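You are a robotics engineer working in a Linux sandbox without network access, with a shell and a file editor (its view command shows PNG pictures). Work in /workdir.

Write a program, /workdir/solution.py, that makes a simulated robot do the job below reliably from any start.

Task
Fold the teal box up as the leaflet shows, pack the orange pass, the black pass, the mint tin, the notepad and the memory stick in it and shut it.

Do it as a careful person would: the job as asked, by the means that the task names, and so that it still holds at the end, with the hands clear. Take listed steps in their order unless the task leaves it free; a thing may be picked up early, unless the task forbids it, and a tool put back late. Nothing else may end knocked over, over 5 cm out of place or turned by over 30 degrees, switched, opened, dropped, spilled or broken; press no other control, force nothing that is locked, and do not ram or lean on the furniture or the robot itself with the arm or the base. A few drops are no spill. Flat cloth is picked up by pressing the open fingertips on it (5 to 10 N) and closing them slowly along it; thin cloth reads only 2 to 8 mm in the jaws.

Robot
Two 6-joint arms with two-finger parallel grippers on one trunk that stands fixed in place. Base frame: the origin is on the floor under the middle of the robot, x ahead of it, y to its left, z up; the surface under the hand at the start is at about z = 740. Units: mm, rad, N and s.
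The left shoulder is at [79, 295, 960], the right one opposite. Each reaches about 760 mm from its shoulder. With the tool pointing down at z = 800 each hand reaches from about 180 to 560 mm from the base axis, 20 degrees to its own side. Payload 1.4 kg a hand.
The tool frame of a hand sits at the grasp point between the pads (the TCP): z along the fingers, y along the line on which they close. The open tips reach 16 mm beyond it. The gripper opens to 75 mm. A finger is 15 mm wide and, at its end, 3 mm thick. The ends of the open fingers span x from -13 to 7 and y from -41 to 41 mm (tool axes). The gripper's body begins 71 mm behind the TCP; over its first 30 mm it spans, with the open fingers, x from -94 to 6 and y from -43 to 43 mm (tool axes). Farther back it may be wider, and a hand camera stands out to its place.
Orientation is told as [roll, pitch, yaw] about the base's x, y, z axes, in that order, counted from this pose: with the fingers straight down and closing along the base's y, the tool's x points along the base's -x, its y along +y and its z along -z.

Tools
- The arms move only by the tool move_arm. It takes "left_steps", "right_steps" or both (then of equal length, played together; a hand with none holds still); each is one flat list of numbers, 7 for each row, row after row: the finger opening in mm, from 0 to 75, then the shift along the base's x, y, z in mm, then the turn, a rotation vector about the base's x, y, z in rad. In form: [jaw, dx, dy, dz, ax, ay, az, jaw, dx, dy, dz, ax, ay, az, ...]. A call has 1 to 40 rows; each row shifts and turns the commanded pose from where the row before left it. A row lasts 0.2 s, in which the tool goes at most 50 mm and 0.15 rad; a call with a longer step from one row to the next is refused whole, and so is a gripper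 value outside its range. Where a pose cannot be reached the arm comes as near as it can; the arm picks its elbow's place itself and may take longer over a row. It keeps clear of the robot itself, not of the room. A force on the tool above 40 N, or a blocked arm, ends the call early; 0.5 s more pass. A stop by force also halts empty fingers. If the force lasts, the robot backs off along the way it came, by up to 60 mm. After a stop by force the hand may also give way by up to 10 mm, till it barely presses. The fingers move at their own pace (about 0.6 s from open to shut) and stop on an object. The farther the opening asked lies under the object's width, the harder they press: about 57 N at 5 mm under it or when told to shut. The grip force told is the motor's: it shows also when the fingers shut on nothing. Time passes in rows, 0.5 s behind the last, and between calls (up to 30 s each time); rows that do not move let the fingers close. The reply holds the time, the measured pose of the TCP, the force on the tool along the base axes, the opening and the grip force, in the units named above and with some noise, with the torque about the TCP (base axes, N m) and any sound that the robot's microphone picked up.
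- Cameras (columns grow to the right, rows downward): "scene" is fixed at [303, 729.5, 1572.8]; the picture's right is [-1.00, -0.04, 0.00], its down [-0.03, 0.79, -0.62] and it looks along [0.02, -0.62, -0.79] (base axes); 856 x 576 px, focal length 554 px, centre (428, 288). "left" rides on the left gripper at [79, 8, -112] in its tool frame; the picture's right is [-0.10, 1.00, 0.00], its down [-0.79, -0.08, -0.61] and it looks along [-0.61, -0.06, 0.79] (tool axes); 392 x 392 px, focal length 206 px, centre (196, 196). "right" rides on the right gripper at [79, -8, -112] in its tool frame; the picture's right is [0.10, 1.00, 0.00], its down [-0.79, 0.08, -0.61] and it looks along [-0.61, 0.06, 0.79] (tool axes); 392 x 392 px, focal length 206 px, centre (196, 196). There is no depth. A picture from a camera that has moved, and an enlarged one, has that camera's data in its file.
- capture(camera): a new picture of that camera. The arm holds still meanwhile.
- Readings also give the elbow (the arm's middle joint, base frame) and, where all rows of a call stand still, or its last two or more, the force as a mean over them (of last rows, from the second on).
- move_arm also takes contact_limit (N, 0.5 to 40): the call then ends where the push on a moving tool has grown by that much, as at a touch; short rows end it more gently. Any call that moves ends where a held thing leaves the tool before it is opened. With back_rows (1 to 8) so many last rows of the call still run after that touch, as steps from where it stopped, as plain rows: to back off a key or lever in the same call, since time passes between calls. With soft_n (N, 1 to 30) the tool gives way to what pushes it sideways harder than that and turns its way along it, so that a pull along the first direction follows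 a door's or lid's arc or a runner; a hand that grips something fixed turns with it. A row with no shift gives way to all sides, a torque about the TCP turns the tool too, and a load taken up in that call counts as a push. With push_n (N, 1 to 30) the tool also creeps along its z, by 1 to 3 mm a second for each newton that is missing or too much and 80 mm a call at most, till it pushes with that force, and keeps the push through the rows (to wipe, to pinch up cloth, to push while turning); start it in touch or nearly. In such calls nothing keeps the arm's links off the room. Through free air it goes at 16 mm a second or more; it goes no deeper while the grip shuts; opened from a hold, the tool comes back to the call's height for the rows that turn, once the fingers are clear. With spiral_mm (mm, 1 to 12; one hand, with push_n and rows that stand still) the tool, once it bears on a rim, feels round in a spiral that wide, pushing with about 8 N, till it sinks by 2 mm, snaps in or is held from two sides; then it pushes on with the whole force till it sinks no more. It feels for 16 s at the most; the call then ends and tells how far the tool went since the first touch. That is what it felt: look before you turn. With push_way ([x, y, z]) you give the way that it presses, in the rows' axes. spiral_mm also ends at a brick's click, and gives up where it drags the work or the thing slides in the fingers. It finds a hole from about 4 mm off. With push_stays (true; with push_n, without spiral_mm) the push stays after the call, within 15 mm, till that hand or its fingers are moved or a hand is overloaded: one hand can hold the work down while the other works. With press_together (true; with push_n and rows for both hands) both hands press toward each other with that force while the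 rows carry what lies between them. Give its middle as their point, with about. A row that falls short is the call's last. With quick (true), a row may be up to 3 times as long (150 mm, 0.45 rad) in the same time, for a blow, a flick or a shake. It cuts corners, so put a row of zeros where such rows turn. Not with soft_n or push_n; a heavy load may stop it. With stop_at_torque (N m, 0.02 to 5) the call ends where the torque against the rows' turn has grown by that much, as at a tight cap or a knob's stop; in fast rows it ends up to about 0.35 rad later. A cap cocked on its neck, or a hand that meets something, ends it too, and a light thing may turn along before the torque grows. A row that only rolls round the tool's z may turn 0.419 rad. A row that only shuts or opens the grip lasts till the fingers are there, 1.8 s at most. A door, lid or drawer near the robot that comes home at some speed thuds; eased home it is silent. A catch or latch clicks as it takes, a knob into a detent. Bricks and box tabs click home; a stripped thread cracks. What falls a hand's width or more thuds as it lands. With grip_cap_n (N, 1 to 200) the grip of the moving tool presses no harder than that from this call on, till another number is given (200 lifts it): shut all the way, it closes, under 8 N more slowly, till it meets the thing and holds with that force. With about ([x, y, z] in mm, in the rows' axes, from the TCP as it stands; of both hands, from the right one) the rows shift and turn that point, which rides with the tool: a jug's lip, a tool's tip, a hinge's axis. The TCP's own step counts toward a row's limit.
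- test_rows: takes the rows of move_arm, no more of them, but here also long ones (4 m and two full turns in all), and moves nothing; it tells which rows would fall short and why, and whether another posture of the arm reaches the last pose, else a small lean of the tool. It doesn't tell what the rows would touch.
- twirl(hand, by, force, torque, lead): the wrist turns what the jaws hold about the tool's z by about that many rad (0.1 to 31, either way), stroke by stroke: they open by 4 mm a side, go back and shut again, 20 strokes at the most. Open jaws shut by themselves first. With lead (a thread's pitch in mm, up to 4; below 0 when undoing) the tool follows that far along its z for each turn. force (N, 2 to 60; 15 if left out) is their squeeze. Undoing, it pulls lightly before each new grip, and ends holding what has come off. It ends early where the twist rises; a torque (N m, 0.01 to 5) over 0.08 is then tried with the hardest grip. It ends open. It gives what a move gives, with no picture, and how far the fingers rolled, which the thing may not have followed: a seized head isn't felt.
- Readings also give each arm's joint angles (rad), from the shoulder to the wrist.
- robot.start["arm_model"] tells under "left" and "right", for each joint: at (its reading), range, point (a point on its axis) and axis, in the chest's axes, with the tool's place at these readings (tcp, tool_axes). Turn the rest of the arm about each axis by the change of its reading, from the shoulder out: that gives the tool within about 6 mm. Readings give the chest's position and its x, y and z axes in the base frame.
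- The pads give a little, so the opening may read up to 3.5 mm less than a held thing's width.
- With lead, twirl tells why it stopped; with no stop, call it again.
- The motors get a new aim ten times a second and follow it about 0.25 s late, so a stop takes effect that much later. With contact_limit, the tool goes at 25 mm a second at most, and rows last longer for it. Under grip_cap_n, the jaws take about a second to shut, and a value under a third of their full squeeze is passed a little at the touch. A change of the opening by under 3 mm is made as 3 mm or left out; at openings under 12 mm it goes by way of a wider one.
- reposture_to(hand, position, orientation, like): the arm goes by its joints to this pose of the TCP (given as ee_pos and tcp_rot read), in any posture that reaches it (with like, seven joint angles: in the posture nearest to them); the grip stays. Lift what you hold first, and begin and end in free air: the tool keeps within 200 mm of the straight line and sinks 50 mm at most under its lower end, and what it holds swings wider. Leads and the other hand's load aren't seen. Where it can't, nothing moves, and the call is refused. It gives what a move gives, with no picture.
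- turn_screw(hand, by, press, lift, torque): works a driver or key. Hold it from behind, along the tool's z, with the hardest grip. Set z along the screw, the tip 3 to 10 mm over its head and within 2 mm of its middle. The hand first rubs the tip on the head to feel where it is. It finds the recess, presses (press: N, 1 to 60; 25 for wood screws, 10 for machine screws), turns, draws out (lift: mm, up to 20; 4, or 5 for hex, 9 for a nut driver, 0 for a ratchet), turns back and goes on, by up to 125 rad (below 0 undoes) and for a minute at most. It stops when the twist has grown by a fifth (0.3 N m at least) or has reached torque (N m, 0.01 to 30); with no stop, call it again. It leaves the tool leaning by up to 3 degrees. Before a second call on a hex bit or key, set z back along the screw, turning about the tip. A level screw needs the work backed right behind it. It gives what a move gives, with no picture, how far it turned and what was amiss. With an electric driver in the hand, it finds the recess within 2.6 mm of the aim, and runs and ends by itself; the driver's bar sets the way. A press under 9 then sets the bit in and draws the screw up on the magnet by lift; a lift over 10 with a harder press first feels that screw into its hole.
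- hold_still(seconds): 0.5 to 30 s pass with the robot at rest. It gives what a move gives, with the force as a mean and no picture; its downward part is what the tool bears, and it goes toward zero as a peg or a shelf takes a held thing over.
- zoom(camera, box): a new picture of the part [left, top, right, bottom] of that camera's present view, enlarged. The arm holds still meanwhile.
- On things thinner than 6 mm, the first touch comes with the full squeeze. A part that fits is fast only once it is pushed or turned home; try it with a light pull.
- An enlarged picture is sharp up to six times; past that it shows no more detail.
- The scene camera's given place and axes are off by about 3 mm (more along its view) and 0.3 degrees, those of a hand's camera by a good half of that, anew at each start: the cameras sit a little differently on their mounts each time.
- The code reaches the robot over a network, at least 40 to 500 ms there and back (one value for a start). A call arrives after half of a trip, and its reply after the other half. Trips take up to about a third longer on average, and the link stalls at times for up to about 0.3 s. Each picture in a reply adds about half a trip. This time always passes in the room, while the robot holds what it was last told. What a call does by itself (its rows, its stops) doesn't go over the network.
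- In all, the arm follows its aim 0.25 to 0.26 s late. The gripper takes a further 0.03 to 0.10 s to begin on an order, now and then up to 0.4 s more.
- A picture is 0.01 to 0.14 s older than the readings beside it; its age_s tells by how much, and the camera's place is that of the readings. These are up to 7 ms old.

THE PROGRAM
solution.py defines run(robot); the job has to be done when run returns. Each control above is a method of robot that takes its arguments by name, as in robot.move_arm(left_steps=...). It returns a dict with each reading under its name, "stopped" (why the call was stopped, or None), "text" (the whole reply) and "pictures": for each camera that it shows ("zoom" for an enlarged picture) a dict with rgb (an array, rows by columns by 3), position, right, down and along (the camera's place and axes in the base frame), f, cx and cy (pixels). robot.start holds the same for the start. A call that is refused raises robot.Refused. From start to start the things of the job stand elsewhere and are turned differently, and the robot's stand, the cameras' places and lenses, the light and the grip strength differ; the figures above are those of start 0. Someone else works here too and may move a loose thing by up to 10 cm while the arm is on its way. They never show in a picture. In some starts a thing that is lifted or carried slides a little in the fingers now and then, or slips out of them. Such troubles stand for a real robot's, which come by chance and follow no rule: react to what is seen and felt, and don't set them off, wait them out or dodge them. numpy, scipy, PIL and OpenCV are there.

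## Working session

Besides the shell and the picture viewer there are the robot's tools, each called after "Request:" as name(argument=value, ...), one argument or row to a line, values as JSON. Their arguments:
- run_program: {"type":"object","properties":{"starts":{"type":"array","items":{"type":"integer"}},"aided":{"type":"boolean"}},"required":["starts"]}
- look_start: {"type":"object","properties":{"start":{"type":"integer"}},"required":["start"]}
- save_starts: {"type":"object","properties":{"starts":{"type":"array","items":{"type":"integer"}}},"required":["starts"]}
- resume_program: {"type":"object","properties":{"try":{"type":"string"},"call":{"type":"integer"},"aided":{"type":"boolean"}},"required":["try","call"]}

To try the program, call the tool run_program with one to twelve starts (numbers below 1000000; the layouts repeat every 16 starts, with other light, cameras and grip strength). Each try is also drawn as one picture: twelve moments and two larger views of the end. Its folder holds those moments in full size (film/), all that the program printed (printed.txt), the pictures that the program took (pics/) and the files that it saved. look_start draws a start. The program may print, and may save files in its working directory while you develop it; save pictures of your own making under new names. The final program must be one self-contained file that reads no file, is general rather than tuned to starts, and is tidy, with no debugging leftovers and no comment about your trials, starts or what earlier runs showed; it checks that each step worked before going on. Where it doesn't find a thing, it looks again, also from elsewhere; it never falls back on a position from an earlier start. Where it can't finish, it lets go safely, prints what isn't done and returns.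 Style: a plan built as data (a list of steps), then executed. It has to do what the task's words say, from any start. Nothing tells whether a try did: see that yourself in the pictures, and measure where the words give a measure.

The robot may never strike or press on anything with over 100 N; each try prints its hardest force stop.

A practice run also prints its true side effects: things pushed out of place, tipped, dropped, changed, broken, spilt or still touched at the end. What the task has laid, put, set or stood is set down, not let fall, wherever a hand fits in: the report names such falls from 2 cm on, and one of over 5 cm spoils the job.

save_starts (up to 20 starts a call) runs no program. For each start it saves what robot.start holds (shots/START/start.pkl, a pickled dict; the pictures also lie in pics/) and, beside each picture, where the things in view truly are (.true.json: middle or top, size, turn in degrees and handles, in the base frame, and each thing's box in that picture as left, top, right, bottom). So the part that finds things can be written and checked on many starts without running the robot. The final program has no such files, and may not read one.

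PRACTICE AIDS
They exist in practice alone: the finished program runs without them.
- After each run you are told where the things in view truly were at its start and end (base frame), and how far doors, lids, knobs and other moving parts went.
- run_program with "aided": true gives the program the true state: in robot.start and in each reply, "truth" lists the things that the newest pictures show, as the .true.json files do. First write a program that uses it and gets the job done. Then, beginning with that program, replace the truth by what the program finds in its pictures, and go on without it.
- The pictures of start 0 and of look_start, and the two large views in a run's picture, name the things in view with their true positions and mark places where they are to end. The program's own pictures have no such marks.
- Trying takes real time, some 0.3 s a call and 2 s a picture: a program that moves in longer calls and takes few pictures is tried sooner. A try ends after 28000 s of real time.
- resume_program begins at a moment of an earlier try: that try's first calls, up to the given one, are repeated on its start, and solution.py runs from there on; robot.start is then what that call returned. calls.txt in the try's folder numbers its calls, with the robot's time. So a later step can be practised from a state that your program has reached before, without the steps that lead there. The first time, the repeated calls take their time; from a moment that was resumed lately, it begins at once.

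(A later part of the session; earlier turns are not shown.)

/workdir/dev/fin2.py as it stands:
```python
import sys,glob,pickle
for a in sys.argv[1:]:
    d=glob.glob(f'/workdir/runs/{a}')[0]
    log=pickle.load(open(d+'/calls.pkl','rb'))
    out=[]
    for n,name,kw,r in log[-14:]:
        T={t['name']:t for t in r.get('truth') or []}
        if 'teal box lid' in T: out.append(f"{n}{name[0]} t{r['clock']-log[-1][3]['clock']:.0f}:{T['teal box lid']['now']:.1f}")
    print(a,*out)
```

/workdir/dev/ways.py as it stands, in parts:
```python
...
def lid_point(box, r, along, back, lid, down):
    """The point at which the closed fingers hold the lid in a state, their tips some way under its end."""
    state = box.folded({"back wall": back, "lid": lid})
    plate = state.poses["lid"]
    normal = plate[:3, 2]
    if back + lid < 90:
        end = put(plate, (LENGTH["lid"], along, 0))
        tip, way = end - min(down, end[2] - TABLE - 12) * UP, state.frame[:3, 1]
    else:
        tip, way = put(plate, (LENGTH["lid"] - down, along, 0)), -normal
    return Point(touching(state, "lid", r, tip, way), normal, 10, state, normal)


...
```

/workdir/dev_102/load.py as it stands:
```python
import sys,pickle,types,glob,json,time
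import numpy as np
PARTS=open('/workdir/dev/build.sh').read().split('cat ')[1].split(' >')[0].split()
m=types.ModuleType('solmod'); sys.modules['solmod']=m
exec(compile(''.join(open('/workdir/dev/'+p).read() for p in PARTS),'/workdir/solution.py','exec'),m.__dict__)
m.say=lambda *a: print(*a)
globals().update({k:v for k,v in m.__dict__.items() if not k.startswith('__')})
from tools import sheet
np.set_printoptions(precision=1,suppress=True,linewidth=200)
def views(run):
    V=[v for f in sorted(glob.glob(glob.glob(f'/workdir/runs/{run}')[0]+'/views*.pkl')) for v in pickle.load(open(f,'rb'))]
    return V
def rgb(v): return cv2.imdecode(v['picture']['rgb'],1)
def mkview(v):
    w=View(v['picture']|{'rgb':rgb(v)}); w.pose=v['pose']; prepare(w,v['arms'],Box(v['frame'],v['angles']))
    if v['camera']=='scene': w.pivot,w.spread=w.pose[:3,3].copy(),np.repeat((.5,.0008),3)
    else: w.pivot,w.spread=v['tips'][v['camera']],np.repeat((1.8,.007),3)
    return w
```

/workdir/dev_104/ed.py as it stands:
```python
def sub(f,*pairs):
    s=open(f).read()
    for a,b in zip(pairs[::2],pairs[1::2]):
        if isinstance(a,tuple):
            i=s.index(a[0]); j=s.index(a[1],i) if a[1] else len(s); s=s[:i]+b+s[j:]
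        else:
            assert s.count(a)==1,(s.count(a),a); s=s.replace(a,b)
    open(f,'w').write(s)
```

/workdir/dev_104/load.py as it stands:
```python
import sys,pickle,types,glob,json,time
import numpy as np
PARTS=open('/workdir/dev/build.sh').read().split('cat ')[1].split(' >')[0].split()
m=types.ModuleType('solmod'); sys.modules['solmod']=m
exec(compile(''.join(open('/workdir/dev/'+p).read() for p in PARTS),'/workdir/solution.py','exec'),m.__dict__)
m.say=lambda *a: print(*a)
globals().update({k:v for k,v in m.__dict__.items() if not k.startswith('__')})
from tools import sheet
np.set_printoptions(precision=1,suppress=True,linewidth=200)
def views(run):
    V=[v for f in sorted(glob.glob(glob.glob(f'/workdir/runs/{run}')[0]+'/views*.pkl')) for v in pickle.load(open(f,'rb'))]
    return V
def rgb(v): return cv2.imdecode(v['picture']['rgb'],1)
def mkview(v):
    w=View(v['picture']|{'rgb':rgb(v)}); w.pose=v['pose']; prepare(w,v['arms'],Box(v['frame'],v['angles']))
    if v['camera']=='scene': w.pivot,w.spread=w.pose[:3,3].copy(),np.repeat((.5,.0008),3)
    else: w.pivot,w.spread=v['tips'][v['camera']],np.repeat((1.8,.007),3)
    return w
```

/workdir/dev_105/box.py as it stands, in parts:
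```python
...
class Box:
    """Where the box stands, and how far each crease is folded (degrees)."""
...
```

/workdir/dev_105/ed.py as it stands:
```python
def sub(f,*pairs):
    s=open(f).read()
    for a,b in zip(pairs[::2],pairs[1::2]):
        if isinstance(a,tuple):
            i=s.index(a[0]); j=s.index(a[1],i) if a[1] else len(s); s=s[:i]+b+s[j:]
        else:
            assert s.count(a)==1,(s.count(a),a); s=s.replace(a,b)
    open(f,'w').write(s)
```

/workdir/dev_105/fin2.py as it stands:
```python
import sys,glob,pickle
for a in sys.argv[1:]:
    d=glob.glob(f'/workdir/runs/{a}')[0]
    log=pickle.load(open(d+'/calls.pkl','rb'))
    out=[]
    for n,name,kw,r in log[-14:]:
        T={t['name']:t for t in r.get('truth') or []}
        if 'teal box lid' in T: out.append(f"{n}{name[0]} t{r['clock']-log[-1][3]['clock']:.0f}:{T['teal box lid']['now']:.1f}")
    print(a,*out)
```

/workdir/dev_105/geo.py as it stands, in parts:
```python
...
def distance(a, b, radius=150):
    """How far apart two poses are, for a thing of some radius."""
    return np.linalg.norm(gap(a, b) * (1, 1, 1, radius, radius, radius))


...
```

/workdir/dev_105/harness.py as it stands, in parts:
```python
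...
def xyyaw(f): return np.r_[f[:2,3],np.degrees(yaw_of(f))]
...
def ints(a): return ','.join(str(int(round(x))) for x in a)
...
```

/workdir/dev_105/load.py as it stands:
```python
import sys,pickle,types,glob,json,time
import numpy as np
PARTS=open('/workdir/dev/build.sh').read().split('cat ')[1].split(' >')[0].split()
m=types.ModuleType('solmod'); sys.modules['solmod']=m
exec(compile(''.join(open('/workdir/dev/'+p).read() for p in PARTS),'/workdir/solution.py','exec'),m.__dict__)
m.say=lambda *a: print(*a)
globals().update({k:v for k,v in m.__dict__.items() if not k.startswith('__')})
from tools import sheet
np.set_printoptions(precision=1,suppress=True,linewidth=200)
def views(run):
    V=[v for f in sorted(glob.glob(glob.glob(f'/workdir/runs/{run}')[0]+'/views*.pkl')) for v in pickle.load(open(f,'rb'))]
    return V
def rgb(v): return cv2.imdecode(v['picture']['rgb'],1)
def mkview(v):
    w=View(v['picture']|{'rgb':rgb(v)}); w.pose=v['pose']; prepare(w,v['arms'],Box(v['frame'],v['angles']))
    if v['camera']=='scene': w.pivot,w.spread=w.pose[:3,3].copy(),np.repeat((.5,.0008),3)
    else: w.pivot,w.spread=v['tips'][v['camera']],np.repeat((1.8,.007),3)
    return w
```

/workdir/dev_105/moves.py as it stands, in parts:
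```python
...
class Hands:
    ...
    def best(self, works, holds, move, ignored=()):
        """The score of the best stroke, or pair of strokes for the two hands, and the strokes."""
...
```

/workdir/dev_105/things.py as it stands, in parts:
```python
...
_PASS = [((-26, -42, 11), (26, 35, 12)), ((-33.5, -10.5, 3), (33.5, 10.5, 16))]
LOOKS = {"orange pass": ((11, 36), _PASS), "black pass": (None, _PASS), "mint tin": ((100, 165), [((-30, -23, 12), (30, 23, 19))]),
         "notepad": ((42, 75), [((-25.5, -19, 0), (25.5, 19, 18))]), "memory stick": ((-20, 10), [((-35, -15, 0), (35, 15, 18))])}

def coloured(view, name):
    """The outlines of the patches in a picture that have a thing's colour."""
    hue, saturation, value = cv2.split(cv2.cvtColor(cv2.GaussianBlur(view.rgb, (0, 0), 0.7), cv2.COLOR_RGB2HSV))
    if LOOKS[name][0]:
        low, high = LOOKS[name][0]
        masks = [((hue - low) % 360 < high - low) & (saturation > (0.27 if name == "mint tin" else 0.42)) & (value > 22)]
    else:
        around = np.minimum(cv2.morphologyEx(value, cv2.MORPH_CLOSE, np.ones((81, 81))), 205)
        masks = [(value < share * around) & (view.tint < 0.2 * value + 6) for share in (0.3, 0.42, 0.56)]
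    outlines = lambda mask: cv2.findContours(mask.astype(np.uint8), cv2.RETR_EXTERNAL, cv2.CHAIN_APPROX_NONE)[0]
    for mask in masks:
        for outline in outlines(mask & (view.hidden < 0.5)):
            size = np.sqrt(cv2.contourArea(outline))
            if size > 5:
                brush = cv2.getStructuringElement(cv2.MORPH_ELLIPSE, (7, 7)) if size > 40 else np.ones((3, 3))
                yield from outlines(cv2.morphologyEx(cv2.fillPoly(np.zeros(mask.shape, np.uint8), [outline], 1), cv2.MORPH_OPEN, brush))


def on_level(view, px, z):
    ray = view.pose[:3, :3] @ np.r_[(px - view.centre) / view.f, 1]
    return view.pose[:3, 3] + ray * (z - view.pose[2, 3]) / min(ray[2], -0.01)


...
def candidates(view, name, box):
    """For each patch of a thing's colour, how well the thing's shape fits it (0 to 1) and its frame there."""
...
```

```bash
cd /workdir/dev; cat > tb.py <<'E'
from load import *
import inspect as _i
src=open('/workdir/dev/things.py').read()
a=src.index('def coloured'); b=src.index('def on_level')
old=src[a:b]; new=old.replace("(view.tint < 0.2 * value + 6) for","(view.tint < 0.2 * value + 6) & (view.tint > -0.4 * value - 12) for")
assert old!=new
fs=[]
for s in (old,new):
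    d=m.__dict__; exec(s,d); fs.append(d['coloured'])
tot=[]
for run in sys.argv[1:]:
    V=views(run); out=[]; false=[[],[]]; true=[]
    for v in V:
        if v['camera']=='scene' and v['n']>60 or 110<v['n'] and v['angles']['back wall']<6: continue
        T={t['name']:t for t in v['truth'] or []}
        w=mkview(v); box=Box(v['frame'],v['angles']); best=[0,0]
        for k,f in enumerate(fs):
            m.coloured=f
            for s,fr in m.candidates(w,'black pass',box):
                ok='black pass' in T and np.hypot(*(fr[:2,3]-T['black pass']['centre'][:2]))<30 or 'black pass' not in T and 'black pass' in v['things'] and distance(fr,v['things']['black pass'],0)<20
                if ok: best[k]=max(best[k],s)
                elif s>0.68: false[k].append(round(s,2))
        if max(best)>0.68: true.append(best)
    true=np.array(true)
    print(run,'true',len(true),true.mean(0).round(3).tolist(),'worst change',(true[:,1]-true[:,0]).min().round(2),'false',false[0],'->',false[1],flush=True)
E
timeout 560 ./py tb.py 105_start300 105_start302 105_start304 105_start311 105_start303 105_start305 101_start80 101_start82 101_start84 101_start92
```

```text
105_start300 true 21 [0.875, 0.875] worst change -0.01 false [np.float64(0.72), np.float64(0.81), np.float64(0.76), np.float64(0.7), np.float64(0.75), np.float64(0.74), np.float64(0.72)] -> [np.float64(0.72), np.float64(0.76), np.float64(0.75), np.float64(0.75), np.float64(0.74), np.float64(0.72)]
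105_start302 true 21 [0.821, 0.822] worst change 0.0 false [np.float64(0.77), np.float64(0.69), np.float64(0.69), np.float64(0.74), np.float64(0.68), np.float64(0.77), np.float64(0.82), np.float64(0.79), np.float64(0.81), np.float64(0.83)] -> [np.float64(0.77), np.float64(0.74), np.float64(0.68), np.float64(0.77), np.float64(0.82), np.float64(0.79), np.float64(0.81), np.float64(0.83)]
105_start304 true 24 [0.824, 0.827] worst change 0.0 false [np.float64(0.82), np.float64(0.76), np.float64(0.73), np.float64(0.7), np.float64(0.7), np.float64(0.69), np.float64(0.69), np.float64(0.72), np.float64(0.72), np.float64(0.83), np.float64(0.72), np.float64(0.76), np.float64(0.86), np.float64(0.82), np.float64(0.88), np.float64(0.75), np.float64(0.74), np.float64(0.74), np.float64(0.71), np.float64(0.79)] -> [np.float64(0.82), np.float64(0.76), np.float64(0.73), np.float64(0.7), np.float64(0.7), np.float64(0.69), np.float64(0.69), np.float64(0.72), np.float64(0.68), np.float64(0.72), np.float64(0.75), np.float64(0.82), np.float64(0.88), np.float64(0.7), np.float64(0.69), np.float64(0.74), np.float64(0.69), np.float64(0.74), np.float64(0.69), np.float64(0.71), np.float64(0.79)]
105_start311 true 23 [0.859, 0.86] worst change -0.0 false [np.float64(0.7), np.float64(0.68), np.float64(0.72), np.float64(0.75), np.float64(0.82), np.float64(0.69), np.float64(0.79), np.float64(0.79), np.float64(0.81)] -> [np.float64(0.7), np.float64(0.68), np.float64(0.72), np.float64(0.75), np.float64(0.71), np.float64(0.69), np.float64(0.79), np.float64(0.79), np.float64(0.81)]
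105_start303 true 28 [0.853, 0.854] worst change -0.0 false [np.float64(0.71), np.float64(0.71), np.float64(0.78), np.float64(0.76), np.float64(0.77), np.float64(0.77), np.float64(0.75)] -> [np.float64(0.71), np.float64(0.71), np.float64(0.78), np.float64(0.77), np.float64(0.77), np.float64(0.75)]
105_start305 true 24 [0.857, 0.857] worst change 0.0 false [np.float64(0.73), np.float64(0.75), np.float64(0.78), np.float64(0.74), np.float64(0.77), np.float64(0.79), np.float64(0.82), np.float64(0.72)] -> [np.float64(0.73), np.float64(0.75), np.float64(0.78), np.float64(0.74), np.float64(0.77), np.float64(0.82), np.float64(0.72), np.float64(0.69)]
101_start80 true 29 [0.86, 0.86] worst change 0.0 false [np.float64(0.71), np.float64(0.79), np.float64(0.7), np.float64(0.71), np.float64(0.69), np.float64(0.69), np.float64(0.75), np.float64(0.83), np.float64(0.87), np.float64(0.87), np.float64(0.87), np.float64(0.78), np.float64(0.7), np.float64(0.69), np.float64(0.7), np.float64(0.69)] -> [np.float64(0.71), np.float64(0.79), np.float64(0.7), np.float64(0.71), np.float64(0.69), np.float64(0.69), np.float64(0.75), np.float64(0.87), np.float64(0.87), np.float64(0.87), np.float64(0.78), np.float64(0.7), np.float64(0.7), np.float64(0.69)]
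101_start82 true 30 [0.863, 0.864] worst change -0.0 false [np.float64(0.72), np.float64(0.82), np.float64(0.87), np.float64(0.89), np.float64(0.73), np.float64(0.71), np.float64(0.68), np.float64(0.71), np.float64(0.68), np.float64(0.7), np.float64(0.69), np.float64(0.69)] -> [np.float64(0.72), np.float64(0.87), np.float64(0.89), np.float64(0.73), np.float64(0.71), np.float64(0.68), np.float64(0.71), np.float64(0.69), np.float64(0.69), np.float64(0.7), np.float64(0.69), np.float64(0.69)]
101_start84 true 32 [0.886, 0.885] worst change -0.01 false [np.float64(0.79), np.float64(0.76), np.float64(0.71), np.float64(0.84), np.float64(0.75), np.float64(0.78), np.float64(0.68)] -> [np.float64(0.79), np.float64(0.76), np.float64(0.71), np.float64(0.75), np.float64(0.78), np.float64(0.68)]
101_start92 true 23 [0.889, 0.889] worst change 0.0 false [np.float64(0.85), np.float64(0.86), np.float64(0.72), np.float64(0.75), np.float64(0.82), np.float64(0.86), np.float64(0.88), np.float64(0.7), np.float64(0.83), np.float64(0.84), np.float64(0.69), np.float64(0.69)] -> [np.float64(0.85), np.float64(0.86), np.float64(0.72), np.float64(0.75), np.float64(0.86), np.float64(0.88), np.float64(0.7), np.float64(0.69), np.float64(0.69)]
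```

```bash
cd /workdir/dev; python - <<'E'
from ed import sub
sub('things.py',"(view.tint < 0.2 * value + 6) for","(abs(view.tint + 0.1 * value + 3) < 0.3 * value + 9) for")
E
cat > tb.py <<'E'
from load import *
for run in sys.argv[1:]:
    V=views(run); out=[]
    for v in V:
        if v['camera']=='scene' and v['n']>60 or 110<v['n'] and v['angles']['back wall']<6: continue
        T={t['name']:t for t in v['truth'] or []}
        w=mkview(v); box=Box(v['frame'],v['angles'])
        for s,fr in m.candidates(w,'black pass',box):
            ok='black pass' in T and np.hypot(*(fr[:2,3]-T['black pass']['centre'][:2]))<30 or 'black pass' not in T and 'black pass' in v['things'] and distance(fr,v['things']['black pass'],0)<20
            if not ok and s>0.78: out.append(f"{v['n']}{v['camera'][0]} {s:.2f} {ints(xyyaw(fr))} B{v['angles']['back wall']:.0f} T{T.get('black pass',{}).get('centre')}")
    print(run,*out,sep='\n   ',flush=True)
E
timeout 560 ./py tb.py 105_start302 105_start304 105_start311 105_start305 101_start80 101_start82 101_start92
```

```text
105_start302
   777l 0.82 362,-54,-112 B36 T[399.0, -39.0, 751.0]
   811r 0.79 196,506,-22 B36 T[401.0, -41.0, 751.0]
   819r 0.81 196,502,-26 B36 T[401.0, -41.0, 751.0]
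   836l 0.83 473,-52,-119 B90 T[401.0, -41.0, 751.0]
105_start304
   4s 0.82 656,-79,-22 B0 T[449.0, -418.0, 748.0]
   605l 0.82 405,-78,-18 B41 T[437.0, -69.0, 751.0]
   605l 0.88 407,-87,178 B41 T[437.0, -69.0, 751.0]
   660l 0.79 494,-31,106 B90 T[437.0, -69.0, 751.0]
105_start311
   765r 0.79 410,-2,158 B38 T[408.0, -93.0, 751.0]
   766r 0.79 411,-2,160 B38 T[408.0, -93.0, 751.0]
   769r 0.81 409,-4,152 B38 T[408.0, -93.0, 751.0]
105_start305
   668l 0.82 432,-86,-95 B39 T[454.0, -65.0, 751.0]
101_start80
   33r 0.79 305,603,160 B0 T[449.0, -418.0, 748.0]
   645l 0.87 394,-112,-4 B12 T[419.0, -85.0, 751.0]
   645l 0.87 394,-118,-180 B12 T[419.0, -85.0, 751.0]
   645l 0.87 394,-117,178 B12 T[419.0, -85.0, 751.0]
101_start82
   658l 0.87 383,-111,-47 B13 T[410.0, -94.0, 751.0]
   658l 0.89 381,-115,172 B13 T[410.0, -94.0, 751.0]
101_start92
   73r 0.85 163,274,176 B-0 T[406.0, -477.0, 748.0]
   83r 0.86 163,270,174 B-0 T[406.0, -477.0, 748.0]
   629l 0.86 396,-117,178 B13 T[419.0, -87.0, 751.0]
   629l 0.88 396,-115,177 B13 T[419.0, -87.0, 751.0]
```

```bash
cd /workdir/dev; rm -f tb.py fin2.py; python3 final.py; cp -r /workdir/dev /workdir/dev_107; cp ../solution.py ../solution_107.py; df -h /workdir | tail -1; du -sh /workdir/runs
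```

```text
undefined {'trouble'}
unused ['_', '__init__', 'run']
attrs only stored []
2316 lines; longest 171
/dev/vda        252G   30G   52G  37% /
28G	/workdir/runs
```

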